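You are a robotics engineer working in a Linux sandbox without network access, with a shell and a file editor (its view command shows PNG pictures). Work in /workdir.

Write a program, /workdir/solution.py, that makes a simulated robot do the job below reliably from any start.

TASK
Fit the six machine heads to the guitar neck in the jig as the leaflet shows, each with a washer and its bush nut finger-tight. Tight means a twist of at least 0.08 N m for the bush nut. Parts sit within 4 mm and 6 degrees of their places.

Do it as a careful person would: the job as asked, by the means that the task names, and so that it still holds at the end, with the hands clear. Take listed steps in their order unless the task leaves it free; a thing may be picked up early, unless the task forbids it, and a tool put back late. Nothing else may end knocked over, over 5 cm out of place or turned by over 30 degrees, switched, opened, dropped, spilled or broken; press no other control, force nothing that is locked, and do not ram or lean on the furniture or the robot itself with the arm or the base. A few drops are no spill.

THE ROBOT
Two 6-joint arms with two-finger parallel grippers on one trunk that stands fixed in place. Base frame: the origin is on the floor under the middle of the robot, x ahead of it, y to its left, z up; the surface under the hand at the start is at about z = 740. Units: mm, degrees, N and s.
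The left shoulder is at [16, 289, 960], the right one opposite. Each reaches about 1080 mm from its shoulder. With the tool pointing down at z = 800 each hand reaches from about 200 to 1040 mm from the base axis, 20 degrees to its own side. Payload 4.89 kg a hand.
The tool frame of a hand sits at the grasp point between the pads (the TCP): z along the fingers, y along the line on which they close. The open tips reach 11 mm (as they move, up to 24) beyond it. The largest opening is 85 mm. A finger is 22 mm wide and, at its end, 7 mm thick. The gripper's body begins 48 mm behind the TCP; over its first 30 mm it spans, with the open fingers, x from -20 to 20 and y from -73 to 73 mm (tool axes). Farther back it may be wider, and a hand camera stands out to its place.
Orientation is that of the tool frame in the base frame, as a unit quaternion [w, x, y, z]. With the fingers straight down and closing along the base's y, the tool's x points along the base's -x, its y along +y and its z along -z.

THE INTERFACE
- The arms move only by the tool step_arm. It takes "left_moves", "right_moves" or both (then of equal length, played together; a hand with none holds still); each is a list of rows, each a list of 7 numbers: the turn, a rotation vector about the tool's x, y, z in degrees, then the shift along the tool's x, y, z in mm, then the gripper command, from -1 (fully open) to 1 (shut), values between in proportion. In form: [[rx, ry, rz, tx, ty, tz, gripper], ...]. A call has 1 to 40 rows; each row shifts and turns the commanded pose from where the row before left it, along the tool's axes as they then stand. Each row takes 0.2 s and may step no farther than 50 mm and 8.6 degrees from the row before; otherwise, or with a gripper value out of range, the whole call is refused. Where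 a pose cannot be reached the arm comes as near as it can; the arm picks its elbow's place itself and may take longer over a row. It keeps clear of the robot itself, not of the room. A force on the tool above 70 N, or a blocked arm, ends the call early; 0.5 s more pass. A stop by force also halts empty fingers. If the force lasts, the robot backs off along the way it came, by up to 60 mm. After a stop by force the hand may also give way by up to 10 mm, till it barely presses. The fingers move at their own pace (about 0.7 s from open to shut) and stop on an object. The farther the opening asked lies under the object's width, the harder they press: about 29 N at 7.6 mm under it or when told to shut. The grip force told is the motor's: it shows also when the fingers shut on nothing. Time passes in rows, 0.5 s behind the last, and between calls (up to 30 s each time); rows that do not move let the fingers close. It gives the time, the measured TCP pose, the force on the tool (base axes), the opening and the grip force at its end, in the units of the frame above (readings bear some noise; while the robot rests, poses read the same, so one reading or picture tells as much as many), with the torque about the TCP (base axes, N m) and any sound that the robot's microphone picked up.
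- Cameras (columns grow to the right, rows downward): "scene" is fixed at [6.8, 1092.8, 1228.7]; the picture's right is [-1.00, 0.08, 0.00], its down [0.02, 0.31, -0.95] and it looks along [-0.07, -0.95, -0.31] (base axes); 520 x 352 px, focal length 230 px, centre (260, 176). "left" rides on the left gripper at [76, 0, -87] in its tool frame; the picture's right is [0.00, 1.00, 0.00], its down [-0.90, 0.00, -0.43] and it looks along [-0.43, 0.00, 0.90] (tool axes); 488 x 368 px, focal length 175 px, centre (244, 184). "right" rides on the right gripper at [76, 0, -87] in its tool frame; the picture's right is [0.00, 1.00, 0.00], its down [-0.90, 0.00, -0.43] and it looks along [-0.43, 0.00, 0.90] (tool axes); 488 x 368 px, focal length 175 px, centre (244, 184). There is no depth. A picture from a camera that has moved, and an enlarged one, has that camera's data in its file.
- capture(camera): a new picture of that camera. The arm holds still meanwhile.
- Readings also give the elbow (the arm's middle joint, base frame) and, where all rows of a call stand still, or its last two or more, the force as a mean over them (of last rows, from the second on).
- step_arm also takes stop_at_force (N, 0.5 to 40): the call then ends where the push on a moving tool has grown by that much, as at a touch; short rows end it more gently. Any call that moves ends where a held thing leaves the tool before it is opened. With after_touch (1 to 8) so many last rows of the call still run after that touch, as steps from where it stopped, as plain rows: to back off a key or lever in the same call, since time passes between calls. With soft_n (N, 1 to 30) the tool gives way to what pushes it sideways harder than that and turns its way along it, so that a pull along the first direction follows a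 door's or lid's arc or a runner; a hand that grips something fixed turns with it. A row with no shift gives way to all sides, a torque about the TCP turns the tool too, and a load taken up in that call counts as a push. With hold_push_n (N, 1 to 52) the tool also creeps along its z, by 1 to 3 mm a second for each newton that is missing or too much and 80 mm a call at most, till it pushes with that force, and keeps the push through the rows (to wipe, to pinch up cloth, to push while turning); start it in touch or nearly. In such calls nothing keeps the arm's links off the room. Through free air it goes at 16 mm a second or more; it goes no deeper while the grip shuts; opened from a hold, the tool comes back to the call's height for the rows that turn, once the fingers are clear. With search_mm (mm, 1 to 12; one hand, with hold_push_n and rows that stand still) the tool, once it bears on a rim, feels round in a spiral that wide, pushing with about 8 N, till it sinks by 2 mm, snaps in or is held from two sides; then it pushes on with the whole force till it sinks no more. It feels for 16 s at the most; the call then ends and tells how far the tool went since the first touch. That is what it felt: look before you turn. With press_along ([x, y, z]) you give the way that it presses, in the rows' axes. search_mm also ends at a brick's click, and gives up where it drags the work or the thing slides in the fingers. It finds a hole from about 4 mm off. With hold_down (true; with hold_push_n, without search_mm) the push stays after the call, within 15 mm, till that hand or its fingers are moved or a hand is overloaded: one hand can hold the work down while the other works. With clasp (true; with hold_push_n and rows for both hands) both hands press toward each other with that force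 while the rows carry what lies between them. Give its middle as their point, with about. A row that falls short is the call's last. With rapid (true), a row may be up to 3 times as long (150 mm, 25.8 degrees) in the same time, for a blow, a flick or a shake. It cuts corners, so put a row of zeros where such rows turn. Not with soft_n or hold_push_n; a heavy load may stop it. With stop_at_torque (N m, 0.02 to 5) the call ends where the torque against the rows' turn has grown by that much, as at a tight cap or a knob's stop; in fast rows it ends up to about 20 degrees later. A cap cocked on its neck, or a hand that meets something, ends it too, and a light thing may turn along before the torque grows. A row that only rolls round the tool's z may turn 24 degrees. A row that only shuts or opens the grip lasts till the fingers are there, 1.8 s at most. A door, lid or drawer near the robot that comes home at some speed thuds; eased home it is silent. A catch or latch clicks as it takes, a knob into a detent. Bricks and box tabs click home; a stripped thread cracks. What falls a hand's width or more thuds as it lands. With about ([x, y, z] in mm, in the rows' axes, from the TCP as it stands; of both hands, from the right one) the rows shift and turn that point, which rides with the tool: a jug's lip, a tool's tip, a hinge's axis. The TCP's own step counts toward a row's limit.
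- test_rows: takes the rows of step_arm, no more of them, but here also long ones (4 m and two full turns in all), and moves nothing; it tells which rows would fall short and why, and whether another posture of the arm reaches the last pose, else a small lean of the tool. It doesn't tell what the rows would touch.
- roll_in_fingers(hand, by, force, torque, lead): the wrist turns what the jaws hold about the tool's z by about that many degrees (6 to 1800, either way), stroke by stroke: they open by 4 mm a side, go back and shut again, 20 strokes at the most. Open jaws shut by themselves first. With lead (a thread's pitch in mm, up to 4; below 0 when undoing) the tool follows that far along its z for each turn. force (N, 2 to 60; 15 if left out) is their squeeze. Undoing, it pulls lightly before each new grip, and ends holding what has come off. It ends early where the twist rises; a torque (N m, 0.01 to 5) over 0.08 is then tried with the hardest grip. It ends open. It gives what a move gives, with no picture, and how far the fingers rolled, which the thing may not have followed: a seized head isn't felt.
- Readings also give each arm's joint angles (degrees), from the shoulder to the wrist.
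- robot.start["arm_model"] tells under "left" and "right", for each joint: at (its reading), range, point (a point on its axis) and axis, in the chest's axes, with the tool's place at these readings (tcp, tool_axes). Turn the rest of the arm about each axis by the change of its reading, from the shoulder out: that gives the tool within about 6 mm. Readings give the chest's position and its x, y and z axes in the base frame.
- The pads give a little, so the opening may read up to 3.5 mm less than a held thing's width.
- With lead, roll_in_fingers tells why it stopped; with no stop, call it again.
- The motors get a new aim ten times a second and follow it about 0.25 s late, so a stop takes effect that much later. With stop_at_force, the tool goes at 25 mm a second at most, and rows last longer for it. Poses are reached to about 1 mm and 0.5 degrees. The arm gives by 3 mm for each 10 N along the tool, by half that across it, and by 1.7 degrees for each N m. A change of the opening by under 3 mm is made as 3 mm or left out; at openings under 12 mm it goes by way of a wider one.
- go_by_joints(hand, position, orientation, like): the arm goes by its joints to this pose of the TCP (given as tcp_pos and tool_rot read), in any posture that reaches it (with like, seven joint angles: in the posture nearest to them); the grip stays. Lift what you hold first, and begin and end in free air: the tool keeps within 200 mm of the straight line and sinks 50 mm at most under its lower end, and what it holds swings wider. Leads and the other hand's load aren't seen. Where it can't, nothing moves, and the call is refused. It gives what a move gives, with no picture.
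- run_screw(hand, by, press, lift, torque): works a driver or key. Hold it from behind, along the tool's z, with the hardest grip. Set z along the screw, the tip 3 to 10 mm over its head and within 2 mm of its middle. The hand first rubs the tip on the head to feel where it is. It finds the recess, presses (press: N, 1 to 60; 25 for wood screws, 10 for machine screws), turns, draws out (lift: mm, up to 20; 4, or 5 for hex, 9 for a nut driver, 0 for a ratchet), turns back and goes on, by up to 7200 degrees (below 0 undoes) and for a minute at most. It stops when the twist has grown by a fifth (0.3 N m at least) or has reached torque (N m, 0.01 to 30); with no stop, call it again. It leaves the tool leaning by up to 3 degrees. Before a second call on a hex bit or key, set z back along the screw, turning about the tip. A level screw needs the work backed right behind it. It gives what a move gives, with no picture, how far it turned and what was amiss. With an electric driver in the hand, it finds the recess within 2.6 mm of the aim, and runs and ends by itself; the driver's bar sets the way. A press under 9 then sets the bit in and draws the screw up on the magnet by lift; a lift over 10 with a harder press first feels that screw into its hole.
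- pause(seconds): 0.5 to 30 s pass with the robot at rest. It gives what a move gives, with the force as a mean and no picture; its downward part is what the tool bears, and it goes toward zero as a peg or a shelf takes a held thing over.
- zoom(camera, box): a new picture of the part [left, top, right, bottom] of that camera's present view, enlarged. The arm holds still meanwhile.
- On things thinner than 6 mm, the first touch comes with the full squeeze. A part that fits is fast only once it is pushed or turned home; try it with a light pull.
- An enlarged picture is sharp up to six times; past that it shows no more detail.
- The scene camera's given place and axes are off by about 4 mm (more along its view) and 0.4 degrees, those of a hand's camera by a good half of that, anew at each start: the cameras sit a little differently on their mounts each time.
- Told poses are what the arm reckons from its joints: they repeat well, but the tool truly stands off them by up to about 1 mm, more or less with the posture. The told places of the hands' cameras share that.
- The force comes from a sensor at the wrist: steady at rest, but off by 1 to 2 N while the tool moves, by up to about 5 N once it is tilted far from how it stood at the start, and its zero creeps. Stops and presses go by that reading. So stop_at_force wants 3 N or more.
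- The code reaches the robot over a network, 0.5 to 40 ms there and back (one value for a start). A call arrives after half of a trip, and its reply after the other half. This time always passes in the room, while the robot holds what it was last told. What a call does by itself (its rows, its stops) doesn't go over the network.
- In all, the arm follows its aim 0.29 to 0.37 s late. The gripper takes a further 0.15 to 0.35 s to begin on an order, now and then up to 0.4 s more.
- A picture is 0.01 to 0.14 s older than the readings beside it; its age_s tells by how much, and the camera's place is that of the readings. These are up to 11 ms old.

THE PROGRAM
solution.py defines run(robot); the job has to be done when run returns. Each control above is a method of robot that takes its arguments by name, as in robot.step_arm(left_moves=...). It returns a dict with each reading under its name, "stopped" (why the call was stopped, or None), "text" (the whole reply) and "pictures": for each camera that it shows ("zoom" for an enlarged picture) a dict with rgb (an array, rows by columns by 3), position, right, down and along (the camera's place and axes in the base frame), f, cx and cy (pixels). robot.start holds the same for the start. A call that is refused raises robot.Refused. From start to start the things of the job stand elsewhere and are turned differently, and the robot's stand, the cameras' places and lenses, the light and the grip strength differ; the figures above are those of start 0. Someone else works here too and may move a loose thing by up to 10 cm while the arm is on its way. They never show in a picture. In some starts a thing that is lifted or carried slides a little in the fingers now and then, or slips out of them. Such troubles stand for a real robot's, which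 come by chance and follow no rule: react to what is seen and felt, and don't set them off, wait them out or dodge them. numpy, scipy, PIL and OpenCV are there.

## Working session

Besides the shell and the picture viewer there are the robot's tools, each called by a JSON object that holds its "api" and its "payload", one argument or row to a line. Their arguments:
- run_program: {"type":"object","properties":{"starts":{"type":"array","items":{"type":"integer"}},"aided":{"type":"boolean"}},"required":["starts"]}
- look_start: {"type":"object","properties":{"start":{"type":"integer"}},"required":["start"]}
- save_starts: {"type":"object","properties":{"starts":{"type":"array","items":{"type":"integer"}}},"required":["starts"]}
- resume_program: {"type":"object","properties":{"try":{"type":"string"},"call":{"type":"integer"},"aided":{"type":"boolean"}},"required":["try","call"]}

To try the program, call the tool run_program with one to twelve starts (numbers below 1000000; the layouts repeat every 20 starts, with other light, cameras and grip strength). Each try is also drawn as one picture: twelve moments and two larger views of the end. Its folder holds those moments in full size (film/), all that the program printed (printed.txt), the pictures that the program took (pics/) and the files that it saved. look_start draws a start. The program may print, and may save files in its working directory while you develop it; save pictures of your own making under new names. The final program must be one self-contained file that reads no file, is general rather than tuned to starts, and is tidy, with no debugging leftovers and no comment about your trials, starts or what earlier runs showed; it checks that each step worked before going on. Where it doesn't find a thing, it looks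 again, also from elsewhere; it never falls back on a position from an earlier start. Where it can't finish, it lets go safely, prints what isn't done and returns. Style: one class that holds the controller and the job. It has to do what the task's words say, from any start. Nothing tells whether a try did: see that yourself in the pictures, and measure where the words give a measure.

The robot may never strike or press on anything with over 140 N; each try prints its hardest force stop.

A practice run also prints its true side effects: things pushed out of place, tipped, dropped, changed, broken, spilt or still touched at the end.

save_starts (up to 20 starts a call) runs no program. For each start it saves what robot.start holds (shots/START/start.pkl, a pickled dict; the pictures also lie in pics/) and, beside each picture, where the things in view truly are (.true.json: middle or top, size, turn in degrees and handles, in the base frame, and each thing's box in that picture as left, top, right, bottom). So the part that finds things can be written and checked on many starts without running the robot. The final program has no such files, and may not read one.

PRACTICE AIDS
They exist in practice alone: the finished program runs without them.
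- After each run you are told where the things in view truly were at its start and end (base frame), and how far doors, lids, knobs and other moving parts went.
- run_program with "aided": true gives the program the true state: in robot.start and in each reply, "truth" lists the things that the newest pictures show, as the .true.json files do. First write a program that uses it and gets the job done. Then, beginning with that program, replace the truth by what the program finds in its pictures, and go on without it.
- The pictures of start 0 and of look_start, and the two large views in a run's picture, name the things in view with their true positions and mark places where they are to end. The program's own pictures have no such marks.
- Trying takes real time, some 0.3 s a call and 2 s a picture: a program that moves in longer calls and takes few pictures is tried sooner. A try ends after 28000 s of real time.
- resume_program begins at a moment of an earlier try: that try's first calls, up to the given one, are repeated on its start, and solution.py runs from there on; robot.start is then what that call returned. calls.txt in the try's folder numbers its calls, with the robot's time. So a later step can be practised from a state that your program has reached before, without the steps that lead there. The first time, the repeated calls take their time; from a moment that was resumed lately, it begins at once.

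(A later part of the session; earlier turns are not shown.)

```bash
cd /workdir && cat src/c_rings.py src/e_strays.py
```

```text
def best_place(view, outline, guess, half, step, yaws=(0.0,)):
    """The level pose near guess at which an outline best follows the picture's edges, and how well."""
    field = edge_field(view.rgb, max(1.0, 0.6 * step * view.f / np.linalg.norm(guess[:3] - view.place)))
    field = np.dstack([field.real, field.imag]).astype(np.float32)

    def search(place, yaw, half, step):
        points = outline[:, [0, 1, 5]] @ turn(yaw).T
        along = np.column_stack([-outline[:, 3], outline[:, 2], np.zeros(len(outline))]) @ turn(yaw).T
        run = project(view, place + points + 0.1 * along) - project(view, place + points)
        angle = 2 * np.arctan2(run[:, 0], run[:, 1])
        wanted = -np.column_stack([np.cos(angle), np.sin(angle)])
        steps = [np.arange(-int(h / step + 0.01), int(h / step + 0.01) + 1) * step for h in half]
        places = place + np.stack(np.meshgrid(*steps), -1).reshape(-1, 3)
        score = (np.nan_to_num(sample(view, field, places[:, None] + points)) * wanted).sum(-1).mean(-1)
        return np.r_[places[score.argmax()], yaw, 0, 0], score.max()

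    rough = [search(guess[:3], yaw, half, step)[0] for yaw in yaws]
    return max((search(pose[:3], pose[3], np.minimum(half, step), step / 4) for pose in rough), key=lambda fit: fit[1])


POST = np.vstack([circle(2.0, count=32), circle(3.0, (-1.0, -1.0), 32)])


def post_top(view, guess, reach):
    """The middle of a post's top near guess, and how round it looks."""
    top, met = best_place(view, POST, guess, (reach, reach, 0), 0.2)
    return top[:3], met


def hexagon(half, heights):
    """Flats face along y."""
    side = rectangle((half, half * np.tan(np.pi / 6)), heights)[:8]
    return np.vstack([np.column_stack([side[:, :2] @ spin, side[:, 2:4] @ spin, side[:, 4:]])
                      for spin in (turn(angle)[:2, :2] for angle in range(30, 360, 60))])


# The small parts, from the middle of their top faces. bite is how far the fingertips go below those.
WASHER = SimpleNamespace(name="washer", radii=(4.35, 7.5), width=15.0, height=1.2, bite=4.2, squeeze=12.0, yaws=[0],
                         outline=np.vstack([circle(7.5, (-0.6, 0)), circle(4.35, (-0.6, 0), hollow=True)]))
NUT = SimpleNamespace(name="bush nut", radii=(3.1, 5.8), width=11.0, height=9.5, bite=4.2, squeeze=3.0,
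                      yaws=range(-30, 30, 3), outline=np.vstack([hexagon(5.5, (0, 0)), circle(3.1, count=24, hollow=True)]))
PEG_HEIGHT = 17.3           # the top of a washer or nut on its peg, above the bench
FACE = 24.8                 # the seated headstock's face, above the jig
SEATED = 30.4               # a tight nut's top, above the jig
THREAD = 4.5                # its way down from the start of the thread
PITCH = 0.75
TWIST = 0.15                # N m, well over the 0.08 that counts as tight


def slanted(outline, slant):
    """A level outline, tipped about its y axis."""
    c, s = np.cos(np.radians(slant)), np.sin(np.radians(slant))
    return outline * [c, 1, 1, c, 1, 1] + np.outer(outline[:, 0], [0, 0, 0, 0, s, s])


def ring_place(view, kind, guess, half, yaws):
    """The pose of a washer or nut near guess, and how well it is seen. A washer may be tipped about the pose's y axis."""
    fits = [best_place(view, kind.outline, guess, half, 0.3, yaws)]
    if kind is WASHER and fits[0][1] < 0.75:
        fits += [best_place(view, slanted(kind.outline, slant), guess, half, 0.3, range(0, 360, 15)) for slant in (15, 25, 35)]
    return max(fits, key=lambda fit: fit[1])


def rings_in(view, kind, middle, half, count):
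    """The places, level with middle, that look most like a bright washer or nut, each with its score."""
    def pattern(x, y):
        radius = np.hypot(x, y)
        return np.where(radius < 10.5, (radius > kind.radii[0]) & (radius < kind.radii[1]), np.nan)

    flat, cells = plan(view, np.log(view.rgb[..., 0] + 20), middle, half, 0.6)
    return [(score, pose[:3]) for score, pose in best_matches(flat, cells, pattern, (11, 11), [0], count, 12)]


# Washers and nuts that have fallen, and may lie or lean anyhow.

def from_above(view, middle, half, step):
    """The view as a camera at the same place would see it that looked straight down."""
    rgb, cells = plan(view, view.rgb, middle, half, step)
    return SimpleNamespace(rgb=rgb, place=view.place, axes=np.array([[0.0, 1, 0], [1, 0, 0], [0, 0, -1]]),
                           f=(view.place[2] - middle[2]) / step, centre=(view.place - cells[0, 0])[[1, 0]] / step)


def washer_likeness(rgb, step):
    """For each cell, how well two concentric ellipses of a washer's size follow the edges round it."""
    field = edge_field(rgb)
    size, best = int(10 / step), 0
    around = np.exp(2j * np.pi * np.arange(40) / 40)
    shapes = [(scale, 1.0, 0) for scale in (0.93, 1.0, 1.07, 1.14)]
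    shapes += [(1.0, ratio, way) for ratio in (0.86, 0.72, 0.58, 0.44, 0.3) for way in range(0, 180, 15)]
    for scale, ratio, way in shapes:
        spin = np.exp(1j * np.radians(way))
        out = (ratio * around.real + 1j * around.imag) * spin
        kernel = np.zeros((2 * size + 1, 2 * size + 1), complex)
        for radius in WASHER.radii:
            at = (around.real + 1j * ratio * around.imag) * spin * radius * scale / step + size * (1 + 1j)
            np.add.at(kernel, (at.real.round().astype(int), at.imag.round().astype(int)), (out / abs(out)) ** 2 / 80)
        score = sum(cv2.filter2D(part(field).astype(np.float32), -1, part(kernel)) for part in (np.real, np.imag))
        best = np.maximum(best, score - 0.15 * (1 - ratio))
    return best


def brass(rgb):
    red, green, blue = np.moveaxis(rgb + 8, -1, 0)
    return np.log(green / blue) - 2 * np.maximum(np.log(red / green), 0.05)


def nut_likeness(rgb, step):
    """For each cell, how much of a nut-sized patch round it is brass."""
    mask = np.clip(np.nan_to_num(brass(rgb)) / 0.15, 0, 1).astype(np.float32)
    return 1.5 * cv2.GaussianBlur(mask, (0, 0), 3.5 / step)


def sightings(views, likeness, middle, half, depth, step):
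    """Points round middle on which the views agree, each with its score; the likeliest first."""
    views = [from_above(view, middle, half, step) for view in views]
    maps = [likeness(view.rgb, step).astype(np.float32) for view in views]
    found = []
    for view, image in zip(views, maps):
        peaks = np.argwhere((image == ndimage.maximum_filter(image, int(8 / step))) & (image > 0.4))
        for ray in rays(view, peaks[:, ::-1]):
            line = view.place + np.outer((middle[2] + np.arange(-depth, depth, 0.25) - view.place[2]) / ray[2], ray)
            scores = np.nan_to_num([sample(*pair, line) for pair in zip(views, maps)]).mean(0)
            found.append((scores.max(), line[scores.argmax()]))
    found.sort(key=lambda pair: -pair[0])
    return [pair for i, pair in enumerate(found) if all(np.linalg.norm((pair[1] - other)[:2]) > 6 for _, other in found[:i])]


# A nut's three ways of resting, from the ground under its head; on its side, the sleeve points along -x.
RESTS = {
    "upright": (NUT.outline + [0, 0, 0, 0, NUT.height, NUT.height], NUT.yaws),
    "upside down": (np.vstack([hexagon(5.5, (4.4, 4.4)), circle(4.0, (9.5, 9.5), 24), circle(3.1, (9.5, 9.5), 24)]), NUT.yaws),
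    "on its side": (np.vstack([rectangle((2.2, 3.2), (11, 11)), rectangle((2.2, 6.35), (5.5, 5.5))[16:],
                               rectangle((2.55, 4.0), (5.5, 5.5), (-4.75, 0))[16:],
                               rectangle((2.55, 4.0), (8.5, 8.5), (-4.75, 0))[8:16]]), range(0, 360, 6))}
LIKENESS = {WASHER.name: washer_likeness, NUT.name: nut_likeness}
```

```bash
cd /workdir && sed -n 1,480p src/n_class.py
```

```text
class Mishap(Exception):
    """A step went wrong, but it may be tried again."""


class MachineHeadFitter:
    """One hand works at a time, whichever reaches better, while the other waits to its side."""

    def __init__(self, robot):
        self.robot = robot
        self.reply = robot.start
        self.left, self.right = (
            SimpleNamespace(name=name, side=side, axis=np.array([60.0, 420.0 * side]), opening=OPENING,
                            f=robot.start["pictures"][name]["f"],
                            size=np.array(robot.start["pictures"][name]["rgb"].shape[1::-1], float),
                            mount=np.zeros(6), balance=np.ones(3), jig=None)
            for name, side in (("left", 1), ("right", -1)))
        self.arm = self.right
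        self.empty = list(range(6))     # the nests that still lack a head
        self.loose_heads = []
        self.stock = []                 # the washers or nuts that were last seen on the pegs
        self.astray = None              # where a part that is on its way, or has fallen, was last known to be
        self.misses = []                # where a fallen part was seen, but could not be gripped

    # Moving. Places are those of the fingertips; yaw 0 has the camera on the robot's side.

    def reading(self, name):
        return np.array(self.reply[f"{self.arm.name}_{name}"])

    def tool(self):
        axes = Rotation.from_quat(np.roll(self.reading("tool_rot"), -1)).as_matrix()
        return self.reading("tcp_pos") + TIP * axes[:, 2], axes

    def yaw(self):
        axes = self.tool()[1]
        return float(np.degrees(np.arctan2(-axes[0, 1], axes[1, 1])))

    def in_hand(self, point):
        tip, axes = self.tool()
        return axes.T @ (point[:3] - tip)

    def in_base(self, point):
        tip, axes = self.tool()
        return tip + axes @ point

    @staticmethod
    def distance(arm, point):
        return np.linalg.norm(point[:2] - arm.axis)

    def heading(self, tip):
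        """The yaw at which the wrist is in the middle of its range."""
        x, y = tip[:2] - self.arm.axis
        return np.degrees(np.arctan2(y, x) + self.arm.side * np.arcsin(min(1.0, 127 / np.hypot(x, y))))

    def step(self, rows, **options):
        """Plays rows of [turn, shift] with the present opening. False if a stop that was asked for ended them."""
        grip = 1 - 2 * self.arm.opening / OPENING
        for i in range(0, len(rows), 40):
            moves = [[*map(float, row), grip] for row in rows[i:i + 40]]
            self.reply = self.robot.step_arm(**{self.arm.name + "_moves": moves}, **options)
            stopped = self.reply["stopped"]
            if stopped and (not options or "left the tool" in stopped):
                raise Mishap(stopped)
            if stopped:
                return False
        return True

    def rows_through(self, poses):
        """Rows that pass through poses (tip, axes). The robot rounds each to 0.1, so the rest is carried on."""
        tip, axes = self.tool()
        tcp, rows = tip - TIP * axes[:, 2], []
        for next_tip, next_axes in poses:
            row = np.r_[Rotation.from_matrix(axes.T @ next_axes).as_rotvec(degrees=True),
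                        axes.T @ (next_tip - TIP * next_axes[:, 2] - tcp)].round(1)
            tcp, axes = tcp + axes @ row[3:], axes @ Rotation.from_rotvec(row[:3], degrees=True).as_matrix()
            rows.append(row)
        return rows

    def move(self, *stations, pace=40.0, rest=2, **options):
        """Goes through stations (tip, yaw) with the fingers straight down."""
        tip = self.tool()[0]
        yaw = self.heading(tip) + wrap(self.yaw() - self.heading(tip))
        poses = []
        for goal, goal_yaw in stations:
            goal = np.asarray(goal, float)
            goal_yaw = self.heading(goal) + wrap(goal_yaw - self.heading(goal))
            count = int(np.ceil(max(np.linalg.norm(goal - tip) / pace, abs(goal_yaw - yaw) / (pace / 5), 1e-3)))
            shares = (np.r_[np.arange(count) + 0.5, count] / count) if count > 1 else [1.0]
            poses += [(tip + share * (goal - tip), turn(yaw + share * (goal_yaw - yaw)) @ DOWN) for share in shares]
            tip, yaw = goal, goal_yaw
        return self.step(self.rows_through(poses) + [STILL] * rest, **options)

    def travel(self, tip, yaw, over=None, **options):
        """Goes up to the height over, across, and down to tip."""
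        if self.tool()[1][2, 2] > -0.995:
            self.straighten()
        here, over = self.tool()[0], over or self.clear
        stations = [(np.r_[here[:2], over], self.yaw())] if here[2] < over - 2 else []
        if tip[2] < over - 2:
            stations.append((np.r_[tip[:2], over], yaw))
        return self.move(*stations, (tip, yaw), **options)

    def shift(self, by, swing=0.0, pace=20.0, rest=0, **options):
        """A straight move, given in the base frame, and a turn about the upright."""
        tip, axes = self.tool()
        count = max(1, int(np.ceil(max(np.linalg.norm(by) / pace, abs(swing) / 6))))
        shares = np.arange(1, count + 1) / count
        poses = [(tip + np.multiply(by, share), turn(swing * share) @ axes) for share in shares]
        return self.step(self.rows_through(poses) + [STILL] * rest, **options)

    def poise(self, point, goal, axes, pace=15.0, **options):
        """Turns the hand to any axes, while a point that rides with it goes straight to goal."""
        start, first = self.in_base(point), self.tool()[1]
        swing = Rotation.from_matrix(axes @ first.T).as_rotvec(degrees=True)
        count = int(max(np.linalg.norm(goal - start) / pace, np.linalg.norm(swing) / 6)) + 1
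        poses = []
        for share in np.arange(1, count + 1) / count:
            between = Rotation.from_rotvec(share * swing, degrees=True).as_matrix() @ first
            poses.append((start + share * (goal - start) - between @ point, between))
        return self.step(self.rows_through(poses) + [STILL], **options)

    def straighten(self):
        """Lifts the fingers clear and points them down."""
        self.shift([0, 0, max(0.0, BENCH + 85 - self.tool()[0][2])])
        tip, axes = self.tool()
        if axes[2, 2] > -0.995:
            self.poise(np.zeros(3), tip, Rotation.align_vectors([[0, 0, -1]], [axes[:, 2]])[0].as_matrix() @ axes)

    def align(self, point, goal, within=0.6, tries=3):
        """Nudges the hand, which moves by whole millimetres, until a point that rides with it is at goal."""
        for _ in range(tries):
            miss = goal - self.in_base(point)
            if np.abs(miss[:2]).max() < within and abs(miss[2]) < max(within, 0.7):
                return
            self.shift(miss.round())

    def trim(self, point, goal):
        """Takes up what is left under a millimetre by leaning the hand in steps of half a degree."""
        for _ in range(2):
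            miss = self.in_hand(goal) - point
            lean = np.clip(np.round(2 * np.degrees([-miss[1], miss[0]]) / (TIP + point[2])) / 2, -2, 2)
            if np.abs(miss[:2]).max() < 0.2:
                return
            self.step([[*lean, 0, 0, 0, 0]])

    def press(self, depth, force, pace=1.5):
        """Goes down until the push has grown by force. True if it did so within depth."""
        return not self.shift([0, 0, -depth], pace=pace, stop_at_force=force)

    def grip(self, opening):
        self.arm.opening = opening
        self.step([STILL])
        return self.reading("gripper_width")

    def holding(self):
        return self.reading("gripper_width") > self.arm.opening + 0.6

    def let_go(self):
        """Sets down whatever the hand holds, and lifts the hand clear."""
        with suppress(Mishap):
            self.step([STILL])
            if self.holding() and self.tool()[1][2, 2] < -0.9:
                self.press(max(1.0, self.tool()[0][2] - BENCH), 4, pace=3)
        if self.holding():
            self.grip(min(OPENING, self.reading("gripper_width") + 10))
        self.straighten()

    def attempt(self, action, *arguments):
        """The action's result, or None, with the hand empty and clear, after a mishap."""
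        try:
            return action(*arguments)
        except Mishap as mishap:
            NOTE("MISHAP", action.__name__, mishap, self.tool()[0] - self.jig[:3], self.reading("gripper_width"))
            self.stock = []
            if self.astray is not None and "left the tool" in str(mishap):
                self.astray = self.tool()[0]
            self.let_go()
            return None

    def park(self):
        self.travel(np.array([430.0, 520.0 * self.arm.side, 990.0]), 0, BENCH + 120, rest=0)

    def use(self, arm):
        if arm is not self.arm:
            self.park()
            self.arm = arm

    # Seeing.

    def view_of(self, picture):
        u, _, vt = np.linalg.svd(np.column_stack([picture[name] for name in ("right", "down", "along")]))
        axes = u @ vt
        view = SimpleNamespace(rgb=(picture["rgb"] * self.arm.balance).astype(np.float32), f=picture["f"],
                               centre=np.array([picture["cx"], picture["cy"]]) - 0.5, told_axes=axes,
                               told_place=self.reading("tcp_pos") + axes @ CAMERA_AXES.T @ CAMERA_PLACE)
        return remounted(view, self.arm.mount)

    def look(self, point=None, span=None):
        """A picture from the hand's camera, enlarged to about span mm round point if that is given."""
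        arm = self.arm
        if point is None:
            return self.view_of(self.robot.capture(camera=arm.name)["pictures"][arm.name])
        q = (self.in_hand(point) + [0, 0, TIP] - CAMERA_PLACE) @ CAMERA_AXES - arm.mount[:3]
        half = arm.size / 2 * np.clip(span * arm.f / q[2] / arm.size[0], 1 / 6, 1)
        middle = np.clip(arm.f * q[:2] / q[2] + arm.size / 2, half, arm.size - half)
        box = [int(round(a)) for a in (*(middle - half), *(middle + half))]
        return self.view_of(self.robot.zoom(camera=arm.name, box=box)["pictures"]["zoom"])

    def hover(self, point, height, yaw, ahead):
        """Brings the camera over point, or so far behind it, with the fingertips at height."""
        tip = np.r_[point[:2], height] + turn(yaw) @ [CAMERA_PLACE[0] - ahead, 0, 0]
        limit = REACH - max(0.0, height - 850) / 4
        tip[:2] = self.arm.axis + (tip[:2] - self.arm.axis) * min(1.0, limit / self.distance(self.arm, tip))
        self.travel(tip, yaw, rest=3)

    def look_down(self, point, height, span, yaw=0.0, ahead=0.0):
        self.hover(point, height, yaw, ahead)
        return self.look(point, span)

    # Step 1 of the leaflet: the jig. Each hand finds it in its own reckoning.

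    @property
    def jig(self):
        return self.arm.jig

    @property
    def bench(self):
        return self.jig[2] - JIG_HEIGHT

    @property
    def clear(self):
        """A height at which empty fingertips pass over everything in the work area."""
        return self.jig[2] + 52

    def find_jig(self):
        """Finds the nests from high up and takes the bench's grey as the camera's neutral."""
        for spot in ((640, 40), (560, 200), (620, -200)):
            self.move(((*spot, 1010), 0))
            view = self.look()
            blue, cells = plan(view, blueness(view.rgb), (spot[0] - 20, spot[1], BENCH + JIG_HEIGHT), (220, 350), 2.0)
            score, jig = best_matches(blue, cells, nests_pattern, (65, 80), range(-20, 21, 5))[0]
            NOTE("jig", score, jig)
            if score > 0.48:
                bench = plan(view, view.rgb, placed(jig, (-115, -250, -JIG_HEIGHT)), (45, 200), 3.0)[0]
                grey = np.nanmedian(bench.reshape(-1, 3), axis=0)
                self.arm.balance = grey.mean() / grey
                self.arm.jig = fit(view, blueness(view.rgb), NESTS, jig, (4, 3, 2), FLAT)[0]
                return
        raise RuntimeError("the jig was not found")

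    def trace_nests(self, view):
        blue = blueness(cv2.GaussianBlur(view.rgb, (0, 0), 0.6))
        flat, cells = plan(view, blue, self.jig[:3] + [0, 0, 2], (75, 90), 1.0)
        guess = best_matches(flat, cells, nests_pattern, (60, 75), [self.jig[3]])[0][1]
        pose, met = fit(view, blue, NESTS, guess, (4, 4, 3, 2, 1), (0, 0, 0, 0, 3, 3))
        return trace(view, blue, NESTS, pose, 0.8), met

    def calibrate(self):
        """Feels the jig's height, then gets the camera's mount and the jig's pose from several sides."""
        heading = self.heading(self.jig)
        self.arm.opening = 14.0
        self.travel(placed(self.jig, (0, -130, 10)), heading - 90 * self.arm.side)
        if not self.press(20, 4):
            raise RuntimeError("the jig's top was not felt")
        self.jig[2] = self.tool()[0][2]
        self.arm.opening = OPENING
        shots = []
        for swing, ahead, aside, height in ((-90, 40, 35, 52), (-90, 10, -45, 62), (0, 30, 0, 52),
                                            (90, 40, -45, 52), (90, 10, 35, 62)):
            yaw = heading + swing * self.arm.side
            spot = self.jig[:3] + turn(heading) @ [aside, 0, 0]
            self.hover(spot, self.jig[2] + height, yaw, ahead)
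            view = self.look(self.jig, 185)
            edges, met = self.trace_nests(view)
            if met > 0.6:
                shots.append((view, edges))
        if len(shots) < 4:
            raise RuntimeError("the nests were not seen well enough")

        def residual(x):
            return np.concatenate([gaps(remounted(view, x[:6]), edges, x[6:]) for view, edges in shots])

        x = solve(residual, np.r_[np.zeros(6), self.jig], [0.2] * 3 + [3] * 3 + list(FLAT), (30, 10, 3, 1, 0.5, 0.4))
        NOTE("mount", x, np.median(np.abs(residual(x))))
        if np.median(np.abs(residual(x))) > 0.4:
            raise RuntimeError("the views of the nests disagree")
        self.arm.mount, self.arm.jig = x[:6], x[6:]

    def set_up(self):
        for arm in (self.left, self.right):
            self.use(arm)
            self.find_jig()
            self.calibrate()

    # Step 2: the machine heads.

    def nest(self, index):
        """A head's pose in its nest: the key points outward."""
        return np.r_[placed(self.jig, GRID[index]), self.jig[3] + (180 if GRID[index, 0] > 0 else 0), 0, 0]

    def post(self, index):
        return placed(self.jig, GRID[index] + [0, 0, HEAD_HEIGHT])

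    def on_jig(self, point):
        x, y = within(self.jig, point)
        return abs(x) < JIG_EDGE and y < JIG_END

    def standing(self, view, middle, half, count):
        """The heads round middle that are upright on the bench or on the jig, but for those that have been seated."""
        seated = placed(self.jig, np.delete(GRID, self.empty, axis=0))
        return [head for level in (self.bench, self.jig[2]) for head in heads_in(view, np.r_[middle[:2], level], half, count)
                if self.on_jig(head) == (level > self.bench) and np.all(np.linalg.norm((seated - head[:3])[:, :2], axis=1) > 15)]

    def survey_heads(self):
        """Looks along the bench until a loose head is seen for each empty nest."""
        self.use(self.right)
        self.arm.opening = OPENING
        for x, y in ((-130, -260), (-130, -520), (-90, 120), (40, -260)):
            spot = placed(self.jig, (x, y, -JIG_HEIGHT))
            view = self.look_down(spot, spot[2] + 150, 520)
            for head in self.standing(view, spot, (190, 270), 24):
                if all(np.linalg.norm(head[:2] - other[:2]) > 20 for other in self.loose_heads):
                    self.loose_heads.append(head)
            if len(self.loose_heads) >= len(self.empty):
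                return

    def grasp_twist(self, *poses):
        """The least turn of a head in the hand that keeps the wrist in range at these poses."""
        return min(range(-45, 46, 3), key=lambda twist: abs(twist) + 100 * sum(
            max(0, abs(wrap(pose[3] - twist - self.heading(pose))) - WRIST) for pose in poses))

    def pick_head(self, head, nest):
        """Takes a head by its post, key toward the camera. Its pose as gripped, or None."""
        self.arm.opening = 24.0
        for _ in range(3):
            yaw = head[3] - self.grasp_twist(head, nest)
            self.travel(np.r_[head[:2], self.clear], yaw)
            view = self.look(placed(head, KEY / 2 + [0, 0, 6]), 110)
            seen = self.standing(view, placed(head, KEY), (35, 35), 2)
            if not seen:
                return None
            nearest = min(seen, key=lambda pose: np.linalg.norm(pose[:2] - head[:2]))
            before, head = head, fit_key(view, nearest, (1.0, 0.8), FLAT)[0]
            if np.linalg.norm(head[:2] - before[:2]) < 6 and abs(wrap(head[3] - before[3])) < 10:
                break
        else:
            return None
        self.astray = head[:3].copy()
        NOTE("upright", post_top(view, head[:3] + [0, 0, HEAD_HEIGHT], 1.6)[1])
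        if post_top(view, head[:3] + [0, 0, HEAD_HEIGHT], 1.6)[1] < 0.37:
            raise Mishap("the head does not stand level")
        self.move((head[:3] + [0, 0, HEAD_HEIGHT + 6], yaw), (head[:3] + [0, 0, 18], yaw), pace=12, rest=0)
        self.align(np.zeros(3), head[:3] + [0, 0, 18], within=0.9)
        if not 2.0 < self.grip(0.0) < 7.5:
            raise Mishap("the head's post was not gripped")
        tip, axes = self.tool()
        head[:3] -= axes[:, 1] * (axes[:, 1] @ (head[:3] - tip))
        return head

    def seat_head(self, head, nest):
        """Carries the gripped head to its nest and sets it in. True if it then stands there."""
        foot, twist = self.in_hand(head), wrap(head[3] - self.yaw())
        self.travel(nest[:3] + [0, 0, foot[2] + 7], nest[3] - twist, self.jig[2] + HEAD_HEIGHT + 8 + foot[2], pace=2 * CARRY)
        self.astray = nest[:3]
        guess = np.r_[self.in_base(foot), self.yaw() + twist, 0, 0]
        view = self.look(placed(guess, KEY / 2 + [0, 0, 6]), 75)
        head = fit_key(view, guess, (3, 1.5, 0.8), FLAT)[0]
        NOTE("in hand", head - guess)
        foot = self.in_hand(head) * [1, 0, 1]
        key = placed(head, KEY) - self.in_base(foot)
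        twist = wrap(np.degrees(np.arctan2(key[1], key[0]) - np.arctan2(KEY[1], KEY[0])) - self.yaw())
        aim = placed(nest, (-0.4, 0, 4))
        self.move((aim - self.in_base(foot) + self.tool()[0], nest[3] - twist), rest=0)
        self.align(foot, aim)
        self.step([STILL] * 4, hold_push_n=5)
        if self.in_base(foot)[2] > nest[2] + 0.7:
            self.step([[0, 0, 0, x, y, 0] for x, y in ((1, 0), (0, 1), (0, -1), (0, -1), (0, 1), (-1, 0))], hold_push_n=5)
        self.grip(20.0)
        self.shift([0, 0, self.clear - self.tool()[0][2]], rest=2)
        view = self.look(placed(nest, KEY / 2 + [0, 0, 6]), 90)
        seen, met = fit_key(view, nest, (3, 1.5, 0.8), FLAT)
        top = (post_top(view, nest[:3] + [0, 0, HEAD_HEIGHT], 6)[0] - nest[:3]) @ turn(nest[3])
        foot = (seen[:3] - nest[:3]) @ turn(nest[3])
        NOTE("check", foot, wrap(seen[3] - nest[3]), met, top)
        return met > 0.7 and all(-2.0 < at[0] < 0.8 and abs(at[1]) < 1.1 for at in (top, foot))

    def place_head(self):
        """Takes the next loose head to an empty nest. That nest, or None if the head does not stand in it."""
        far = [i for i in self.empty if self.distance(self.right, self.nest(i)) > REACH]
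        if far or any(self.distance(self.right, head) > REACH for head in self.loose_heads):
            self.use(self.left)
            self.loose_heads.sort(key=lambda pose: (not self.on_jig(pose), self.distance(self.left, pose)))
        else:
            self.use(self.right)
        head = self.loose_heads.pop(0)
        index = min(far or self.empty, key=lambda i: (np.linalg.norm(self.nest(i)[:2] - head[:2]) > 20,
                                                      abs(wrap(self.nest(i)[3] - head[3]))))
        head = self.pick_head(head, self.nest(index))
        return index if head is not None and self.seat_head(head, self.nest(index)) else None

    def empty_nests(self):
        """From above the jig: the nests in which no head stands."""
        view = self.look_down(self.jig[:3], self.clear + 15, 260, ahead=30)
        fits = [(self.nest(index), *fit_key(view, self.nest(index), (3, 1.5, 0.8), FLAT)) for index in range(6)]
        NOTE("nests", [(round(float(met), 2), round(float(np.linalg.norm(placed(seen, KEY) - placed(nest, KEY))), 1)) for nest, seen, met in fits])
        return [index for index, (nest, seen, met) in enumerate(fits)
                if met < 0.5 or np.linalg.norm(placed(seen, KEY) - placed(nest, KEY)) > 2.8]

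    def fit_heads(self):
        for _ in range(30):
            if not self.loose_heads and self.astray is None:
                self.survey_heads()
            if not self.loose_heads or self.astray is not None:
                self.attempt(self.recover_head)
                continue
            index = self.attempt(self.place_head)
            if index is not None:
                self.empty.remove(index)
                self.astray = None
            if not self.empty:
                self.empty = self.empty_nests()
            if not self.empty:
                return
        raise RuntimeError(f"{len(self.empty)} machine heads are not in their nests")

    # A head that has slipped from the fingers, or has not gone into its nest.

    def find_key(self, spots):
        """The middle of a key that belongs to no head whose place is known, or None."""
        known = [placed(head, KEY) for head in (*self.loose_heads, *(self.nest(i) for i in range(6) if i not in self.empty))]
        self.arm.opening = OPENING
        for spot in spots:
            seen = self.sight(key_likeness, np.r_[spot[:2], self.bench + 27], 30, (85, 110))
            NOTE("keys", [(round(float(score), 2), (key - self.jig[:3]).round(1)) for score, key in seen][:9])
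            for score, key in seen:
                ground = self.jig[2] if self.on_jig(key) else self.bench
                if score > 0.62 and key[2] > ground + 2.5 and all(np.linalg.norm(key - other) > 7 for other in known):
                    return key
        return None

    def move_by_key(self, key, spot):
        """Feels for a way down round a key, lifts its head by it however that lies, and sets it down at spot."""
        self.arm.opening = 25.0
        for yaw in (0, 90, 45, -45):
            self.travel(np.r_[key[:2], max(self.clear, key[2] + 16)], yaw, max(self.clear, key[2] + 16), rest=0)
            if not self.press(self.tool()[0][2] - key[2] + 3.5, 4, pace=4) or self.tool()[0][2] < key[2] - 2:
                break
        NOTE("key reached", yaw, self.tool()[0] - key)
        if self.grip(0.0) < 2:
            raise Mishap("the key was not gripped")
        NOTE("key gripped", self.reading("gripper_width"))
        self.shift([0, 0, 16], pace=4)
        self.travel(np.r_[spot[:2], key[2] + 24], yaw, key[2] + 58, pace=CARRY, rest=0)
        self.astray = spot
        self.press(key[2] + 24 - spot[2], 3, pace=3)
        self.grip(self.reading("gripper_width") + 14)

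    def stand_up(self, spot):
        """Stands up a head that lies on the jig's bare top, by rolling the hand with its post. Its pose."""
        self.use(self.right)
        for _ in range(4):
            self.arm.opening = OPENING
            view = self.look_down(spot, self.clear + 25, 190)
            for head in self.standing(view, spot, (52, 58), 3):
                return head
            post, met = best_place(view, LYING, spot, (48, 48, 0), 0.9, range(0, 360, 5))
            NOTE("lying", post - self.jig, met)
            if met < 0.65:
                break
            swing = wrap(post[3] - self.heading(post))
            self.arm.opening = 20.0
            self.travel(np.r_[post[:2], self.clear], self.heading(post) + np.clip(swing, -WRIST, WRIST), rest=0)
            self.press(self.clear - post[2] - 2.5, 4, pace=4)
            if not 2.0 < self.grip(0.0) < 11:
                raise Mishap("the head's post was not gripped")
            NOTE("post gripped", self.tool()[0] - post[:3], self.reading("gripper_width"))
            self.travel(spot + [0, 0, 45], -90, spot[2] + 45, pace=2 * CARRY, rest=0)
            self.poise(np.zeros(3), spot + [0, 0, 45], turn(-90, 68) @ DOWN)
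            self.press(35, 3, pace=3)
```

```bash
cd /workdir && sed -n 480,860p src/n_class.py
```

```text
            self.press(35, 3, pace=3)
            self.grip(30.0)
            self.straighten()
        raise Mishap("the head does not stand up")

    def recover_head(self):
        """Finds a head that is astray, and puts it first among the loose ones once it stands level."""
        everywhere = placed(self.jig, [(x, y, 0) for y in (0, -190, -380, -570) for x in (0, -130)])
        last, self.astray = self.astray, None
        key = self.find_key(everywhere if last is None else [last])
        if key is None and last is None:
            raise RuntimeError(f"{len(self.empty)} machine heads were not found")
        if key is None:
            return
        self.use(self.right if self.distance(self.right, key) < REACH else self.left)
        view = self.look_down(key, self.clear + 15, 150)
        level = [head for head in self.standing(view, key, (25, 25), 1) if np.linalg.norm(placed(head, KEY) - key) < 3
                 and post_top(view, head[:3] + [0, 0, HEAD_HEIGHT], 1.6)[1] > 0.45]
        NOTE("STRAY", "head", key - self.jig[:3], len(level))
        if not level:
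            spot = placed(self.jig, (0, -170, 0))
            self.move_by_key(key, spot)
            level = [self.stand_up(spot)]
        self.loose_heads.insert(0, level[0])
        self.astray = None

    # Step 3: the neck.

    def find_neck(self):
        """The neck's pose from its frets and dots."""
        for x, y in ((130, -250), (60, -120), (130, -380)):
            spot = placed(self.jig, (x, y, 38))
            view = self.look_down(spot, spot[2] + 140, 560, ahead=70)
            flat, cells = plan(view, np.log(view.rgb[..., 1] + 20), spot, (220, 300), 1.5)
            score, middle = best_matches(flat, cells, fingerboard_pattern, (60, 145), range(-16, 17))[0]
            NOTE("neck", score, middle)
            if score > 0.4:
                neck = np.r_[placed(middle, -BALANCE), middle[3:]]
                return fit_fingerboard(view, neck, (-400, -120), (3, 2, 1.5))[0]
        raise RuntimeError("the neck was not found")

    def see_fingerboard(self, neck):
        """The neck's pose from the stretch round the hand."""
        view = self.look(placed(neck, BALANCE - [0, 45, 0]), 190)
        seen, met = fit_fingerboard(view, neck, (BALANCE[1] - 100, BALANCE[1] + 20), (5, 3, 2, 1, 0.8))
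        NOTE("fingerboard", (seen - self.jig).round(1), np.abs(seen - neck).max(), met)
        if met < 0.6:
            raise Mishap("the fingerboard is not where it was expected")
        return seen

    def carried(self, pose, before):
        """Where a part is that has ridden with the hand since the tool stood at before."""
        tip, axes = self.tool()
        swing = axes @ before[1].T
        angles = Rotation.from_matrix(swing @ turn(*pose[3:])).as_euler("ZYX", degrees=True)
        return np.r_[tip + swing @ (pose[:3] - before[0]), angles]

    def pick_neck(self, neck):
        """Grips the neck at its balance point. Its pose."""
        self.arm.opening = 66.0
        self.travel(placed(neck, BALANCE) + [0, 0, 10], neck[3] + 90, self.clear + 10, rest=3)
        neck = self.see_fingerboard(neck)
        grasp = placed(neck, BALANCE) - [0, 0, 23]
        self.move((grasp + [0, 0, 25], neck[3] + 90), (grasp, neck[3] + 90), pace=12, rest=0)
        self.align(np.zeros(3), grasp)
        if not 42 < self.grip(0.0) < 52:
            raise Mishap("the neck was not gripped")
        return neck

    def steer_neck(self, neck, rise):
        """Holds the neck over its place, rise above it, true to what the hand can do. Its pose."""
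        for _ in range(6):
            lean = abs(BALANCE[1] * np.radians(neck[5]))
            miss = placed(self.jig, BALANCE + [0, 0, FACE + rise + lean]) - placed(neck, BALANCE)
            swing = wrap(self.jig[3] - neck[3])
            if np.abs(miss[:2]).max() < 0.65 and abs(miss[2]) < 2 and abs(swing) < 0.27:
                break
            before = self.tool()
            self.shift(miss.round(), round(swing * 2) / 2, pace=15, rest=4)
            neck = self.see_fingerboard(self.carried(neck, before))
        return neck

    def seat_neck(self, neck):
        """Lifts the neck and lowers it over the posts. True if it then lies in its place."""
        on_posts = np.linalg.norm(neck[:2] - self.jig[:2]) < 3 and neck[2] < self.jig[2] + FACE + 10
        neck = self.pick_neck(neck)
        before = self.tool()
        self.shift([0, 0, 12 if on_posts else 40], pace=6, rest=3)
        neck = self.see_fingerboard(self.carried(neck, before))
        if not on_posts:
            neck = self.steer_neck(neck, 36)
            before = self.tool()
            self.shift([0, 0, -22], pace=3, rest=3)
            neck = self.see_fingerboard(self.carried(neck, before))
        self.steer_neck(neck, 13)
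        self.press(24, 9)
        self.grip(66.0)
        self.shift([0, 0, 32], rest=3)
        neck = self.see_fingerboard(np.r_[placed(self.jig, (0, 0, FACE)), self.jig[3:]])
        heel = placed(neck, HEEL) - placed(self.jig, HEEL + [0, 0, FACE])
        return abs(neck[2] - self.jig[2] - FACE - 1) < 2 and abs(heel[2] - 0.5) < 2.5

    def fit_neck(self):
        for _ in range(4):
            neck = self.find_neck()
            ends = (placed(neck, BALANCE), placed(self.jig, BALANCE))
            self.use(min(self.left, self.right, key=lambda arm: max(self.distance(arm, end) for end in ends)))
            if self.attempt(self.seat_neck, neck):
                return
        raise RuntimeError("the neck is not seated")

    # Step 4: the washers. The left hand reaches all posts and the whole peg board.

    def survey_posts(self):
        view = self.look_down(self.jig[:3] + [0, 0, HEAD_HEIGHT], self.clear + 15, 135)
        found = [post_top(view, self.post(index), 2) for index in range(6)]
        NOTE("posts", np.array([(top - self.post(i))[:2] for i, (top, _) in enumerate(found)]).ravel(), np.array([score for _, score in found]))
        if min(met for _, met in found) < 0.4:
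            raise RuntimeError("a post does not stand through its hole")
        return [top for top, _ in found]

    def survey_rack(self, kind):
        """The peg board's pose. Takes stock of the washers or nuts on it."""
        for x, y in ((-135, -10), (-120, -150), (-120, 130)):
            spot = placed(self.jig, (x, y, RACK_HEIGHT - JIG_HEIGHT))
            view = self.look_down(spot, spot[2] + 120, 430)
            rack, score = rack_in(view, spot)
            if score > 0.5 and abs(rack[1] - spot[1]) < 80:
                found = [ring for score, ring in rings_in(view, kind, np.r_[rack[:2], self.bench + PEG_HEIGHT], (90, 140), 12)
                         if score > 0.65 and np.linalg.norm((placed(rack, PEGS) - ring)[:, :2], axis=1).min() < 5]
                self.stock = sorted(found, key=lambda ring: ring[1])
                NOTE("rack", rack - self.jig, score, kind.name, len(found))
                return rack
        raise RuntimeError("the peg board was not found")

    def pick_ring(self, kind, ring):
        """Lifts a washer off its peg, or a nut that stands upright. Where its top is in the hand."""
        self.arm.opening = kind.width + 8
        self.travel(ring + [0, 0, 10], 0)
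        view = self.look(ring, 70)
        ring, met = ring_place(view, kind, rings_in(view, kind, ring, (22, 22), 1)[0][1], (1.5, 1.5, 0), kind.yaws)
        if met < 0.7:
            raise Mishap(f"the {kind.name} has been moved")
        grasp, yaw = ring[:3] - [0, 0, kind.bite], wrap(ring[3], 180)
        if not self.move((grasp + [0, 0, 8], yaw), (grasp, yaw), pace=6, rest=0, stop_at_force=8):
            raise Mishap("the fingers met something")
        self.align(np.zeros(3), grasp)
        width = self.grip(kind.squeeze)
        point = self.in_hand(ring) * [1, 0, 1]
        self.astray = ring[:3]
        NOTE("ring", met, yaw, self.in_hand(ring), width)
        if abs(width - kind.width) > 1.2:
            self.grip(kind.width + 8)
            raise Mishap(f"the {kind.name} was not gripped")
        self.shift([0, 0, 12], pace=4)
        return point

    def next_ring(self, kind, bare):
        """The top of the next washer or nut on the pegs, or None if a fallen one has to be fetched first."""
        if not self.stock:
            self.survey_rack(kind)
        if self.stock and (self.astray is None or len(self.stock) >= len(bare)):
            return self.stock.pop(0)
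        return None

    def bring(self, kind, point, top):
        """Carries a washer or nut to just above a post's top. Where it then is in the hand."""
        above = top + [0, 0, kind.height + 3]
        self.travel(above - DOWN @ point, 0, pace=CARRY)
        view = self.look(self.in_base(point), 50)
        seen = ring_place(view, kind, self.in_base(point), (5, 0.5, 0), [self.yaw()])[0]
        NOTE("held", self.in_hand(seen) - point, self.reading("gripper_width"))
        if not self.holding():
            raise Mishap(f"the {kind.name} has slipped")
        if abs(self.in_hand(seen)[0] - point[0]) > 0.7:
            point = self.in_hand(seen) * [1, 0, 1]
        self.align(point, above)
        self.trim(point, above)
        return point

    def inspect(self, index):
        """From straight above: a post's top, and the offset of its washer or None if none lies there."""
        view = self.look_down(self.post(index), self.clear, 50)
        top = post_top(view, self.post(index), 2)[0]
        level = np.r_[top[:2], self.jig[2] + FACE + WASHER.height]
        washer, score = best_place(view, circle(7.5), level, (2.4, 2.4, 0), 0.3)
        NOTE("inspect", index, (washer[:3] - level)[:2], score)
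        return top, washer[:3] - level if score > 0.6 else None

    def sweep(self, top):
        """With the fingertips round a post and down on the face, brushes its washer to the middle."""
        spot = np.r_[top[:2], self.jig[2] + FACE + 0.7]
        self.align(np.zeros(3), spot, within=0.8)
        self.trim(np.zeros(3), spot)
        self.shift([0, 0, round(self.jig[2] + FACE - 0.5 - self.tool()[0][2])])
        self.grip(13.0)
        self.grip(20.0)

    def centre_washer(self, index, within=0.65):
        """Sweeps a washer until a nut's sleeve will pass through it. The post's top."""
        for _ in range(4):
            top, offset = self.inspect(index)
            if offset is None:
                raise Mishap("no washer lies round the post")
            if np.linalg.norm(offset) < within:
                break
            across = np.degrees(np.arctan2(offset[1], offset[0])) + 90
            self.arm.opening = 20.0
            self.travel(np.r_[top[:2], self.jig[2] + FACE + 1], wrap(across, 180), pace=25, rest=0)
            self.sweep(top)
            within = max(within, 0.65)
        return top

    def place_washer(self, bare, tops):
        """Puts a washer over one of the bare posts. That post, or None if no washer was taken."""
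        ring = self.next_ring(WASHER, bare)
        index = bare[-1 if ring is None else 0]
        if ring is None:
            point = self.recover(WASHER, bare)
            if point is None:
                return None
            self.hook(point, tops[index])
        else:
            self.bring(WASHER, self.pick_ring(WASHER, ring), tops[index])
            self.shift([0, 0, self.jig[2] + FACE + 0.7 - self.tool()[0][2]], pace=3, stop_at_force=4)
            self.grip(20.0)
            self.sweep(tops[index])
        return index

    def fit_washers(self):
        """The posts at the headstock's end come last, as only they can take a washer that is held by its faces."""
        self.use(self.left)
        bare, tops = [2, 5, 1, 4, 0, 3], self.survey_posts()
        for _ in range(13):
            served = self.attempt(self.place_washer, bare, tops)
            for index in bare[:] if served is None else [served]:
                if self.inspect(index)[1] is not None:
                    bare.remove(index)
                    self.astray = None
            if not bare:
                return
        raise RuntimeError(f"{len(bare)} washers are not on their posts")

    # Step 5: the bush nuts.

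    def place_nut(self, index, bare):
        """Slides a nut down a post and lets it go at the start of the thread. True if one was taken."""
        top = self.centre_washer(index)
        ring = self.next_ring(NUT, bare)
        point = self.recover(NUT, bare) if ring is None else self.pick_ring(NUT, ring)
        if point is None:
            return False
        point = self.bring(NUT, point, top)
        self.press(17, 3)
        for _ in range(2):
            if self.in_base(point)[2] > top[2] + 5:
                self.step([STILL], hold_push_n=4, search_mm=2)
                NOTE("searched", self.in_base(point) - top)
        if self.in_base(point)[2] > top[2] + 5:
            raise Mishap("the nut does not go over its post")
        self.grip(17.0)
        return True

    def see_nut(self, index):
        """From beside a post: the place and yaw of its nut's top face, and how plainly it is seen."""
        if np.linalg.norm(self.tool()[0] - self.post(index)) > 15:
            self.arm.opening = 20.0
            self.travel(self.post(index) + [0, 0, 3], 0)
        view = self.look(self.post(index) - [0, 0, 6], 50)
        top = post_top(view, self.post(index), 2)[0]
        nut, met = best_place(view, NUT.outline, top - [0, 0, 5], (0, 0, 4), 0.3, NUT.yaws)
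        NOTE("nut", index, nut[2] - self.jig[2], met)
        return nut, met

    def roll(self, angle, opening, **options):
        """Sets the opening, then turns the hand about its own axis; a positive angle screws in."""
        self.arm.opening = opening
        turned = np.linspace(0, angle, int(np.ceil(abs(angle) / 23.5)) + 1).round(1)
        return self.step([STILL] + [[0, 0, part, 0, 0, 0] for part in np.diff(turned)], **options)

    def straddle(self, nut):
        """Puts the open fingers beside a nut's flats, with the wrist wound back. The stroke that this leaves."""
        spot = np.r_[nut[:2], self.jig[2] + FACE + 2.7]
        heading = self.heading(spot)
        wound = WRIST - (heading + WRIST - nut[3]) % 60
        self.arm.opening = 17.0
        self.move((spot, self.yaw()), pace=15, rest=0)
        self.roll(wrap(self.yaw() - heading) - wound, 17.0)
        self.align(np.zeros(3), spot)
        self.trim(np.zeros(3), spot)
        return (wound + WRIST) // 60 * 60

    def run_down(self, angle, stroke):
        """Spins the nut in by about that angle. False if it stuck before."""
        spot = self.tool()[0]
        while angle > 0:
            self.align(np.zeros(3), spot, within=0.9)
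            part = min(stroke, np.ceil(angle / 60) * 60)
            if not self.roll(part, 8.0, stop_at_torque=0.1):
                NOTE("stuck", angle, self.yaw(), self.reading("torque"))
                self.grip(17.0)
                return False
            angle -= part
            self.roll(-part if angle > 0 else min(0, stroke - part - 170), 17.0)
        return True

    def tighten(self):
        """True if the nut took the twist."""
        self.reply = self.robot.roll_in_fingers(hand=self.arm.name, by=720, force=15, torque=TWIST, lead=PITCH)
        self.arm.opening = 18.0
        return "torque asked" in (self.reply["stopped"] or "")

    def screw(self, index):
        """Screws a nut down onto its washer. True once it is there and tight."""
        stuck = tight = swept = False
        for _ in range(8):
            nut, met = self.see_nut(index)
            if met < 0.46:
                raise Mishap("no nut is seen on the post")
            rise = nut[2] - self.jig[2] - SEATED
            if tight and rise < 0.8:
                return True
            if (stuck or tight) and rise >= 0.8:
                self.straddle(nut)
                self.roll(120, 17.0)
                self.roll(-120, 0.0)
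                self.grip(17.0)
            if (stuck or tight) and rise >= 0.8 or rise > THREAD + 0.3 and not swept:
                self.centre_washer(index, within=0.0)
                stuck, tight, swept = False, False, True
                continue
            stroke = self.straddle(nut)
            stuck = not self.run_down(rise / PITCH * 360 - 150, stroke)
            tight = not stuck and self.tighten()
        return False

    def fit_nuts(self):
        bare, self.stock, self.astray = list(range(6)), [], None
        for _ in range(13):
            started = self.attempt(self.place_nut, bare[0], bare)
            for index in bare[:1] if started else bare[:]:
                if not started and self.see_nut(index)[1] < 0.55:
                    continue
                if any(self.attempt(self.screw, index) for _ in range(3)):
                    bare.remove(index)
                    self.astray = None
                elif self.see_nut(index)[1] > 0.55:
                    raise RuntimeError("a bush nut does not screw home")
            if not bare:
                return
        raise RuntimeError(f"{len(bare)} bush nuts are not on their posts")

    # A washer or nut that has slipped from the fingers.

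    def sight(self, likeness, spot, rise, half):
        """The parts of that likeness round spot, seen from three sides, each with its score."""
        views = []
        for offset in ((0, -65, 0), (0, 65, 0), (-75, 0, 0)):
            self.hover(spot + offset, self.clear + rise, 0, 0)
            views.append(self.look(spot, 2.8 * half[1]))
        return sightings(views, likeness, spot, half, 0.3 * half[0], 0.25 + half[0] / 250)

    def find_stray(self, kind, spots, bare):
        """A map of the ground, and the middle of a part that is on no peg or post; None if there is none."""
        self.arm.opening = OPENING
        rack = self.survey_rack(kind)
        pegs, served = placed(rack, PEGS), placed(self.jig, np.delete(GRID, bare, axis=0))
        ground = ground_map(self.jig, rack, [*self.stock, *served, *(pegs[6:] if kind is WASHER else [])])

        def at_home(point):
            return np.linalg.norm((np.vstack([pegs, served]) - point)[:, :2], axis=1).min() < 4

        def likely(seen, least):
            """A sighting counts for less by a fixture, whose edges may have made it, or where the fingers found nothing."""
            return [point for score, point in seen if not at_home(point) and score > least + 0.12 * by_fixture(ground, point)
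                    + 0.08 * sum(np.linalg.norm(point - miss) < 4 for miss in self.misses)]

        for spot in spots:
            seen = self.sight(LIKENESS[kind.name], np.r_[spot[:2], self.bench + 20], 30, (80, 110))
            NOTE("sighted", [(round(float(score), 2), (point - self.jig[:3]).round(1)) for score, point in seen if not at_home(point)][:4])
            for point in likely(seen, 0.4)[:3]:
```

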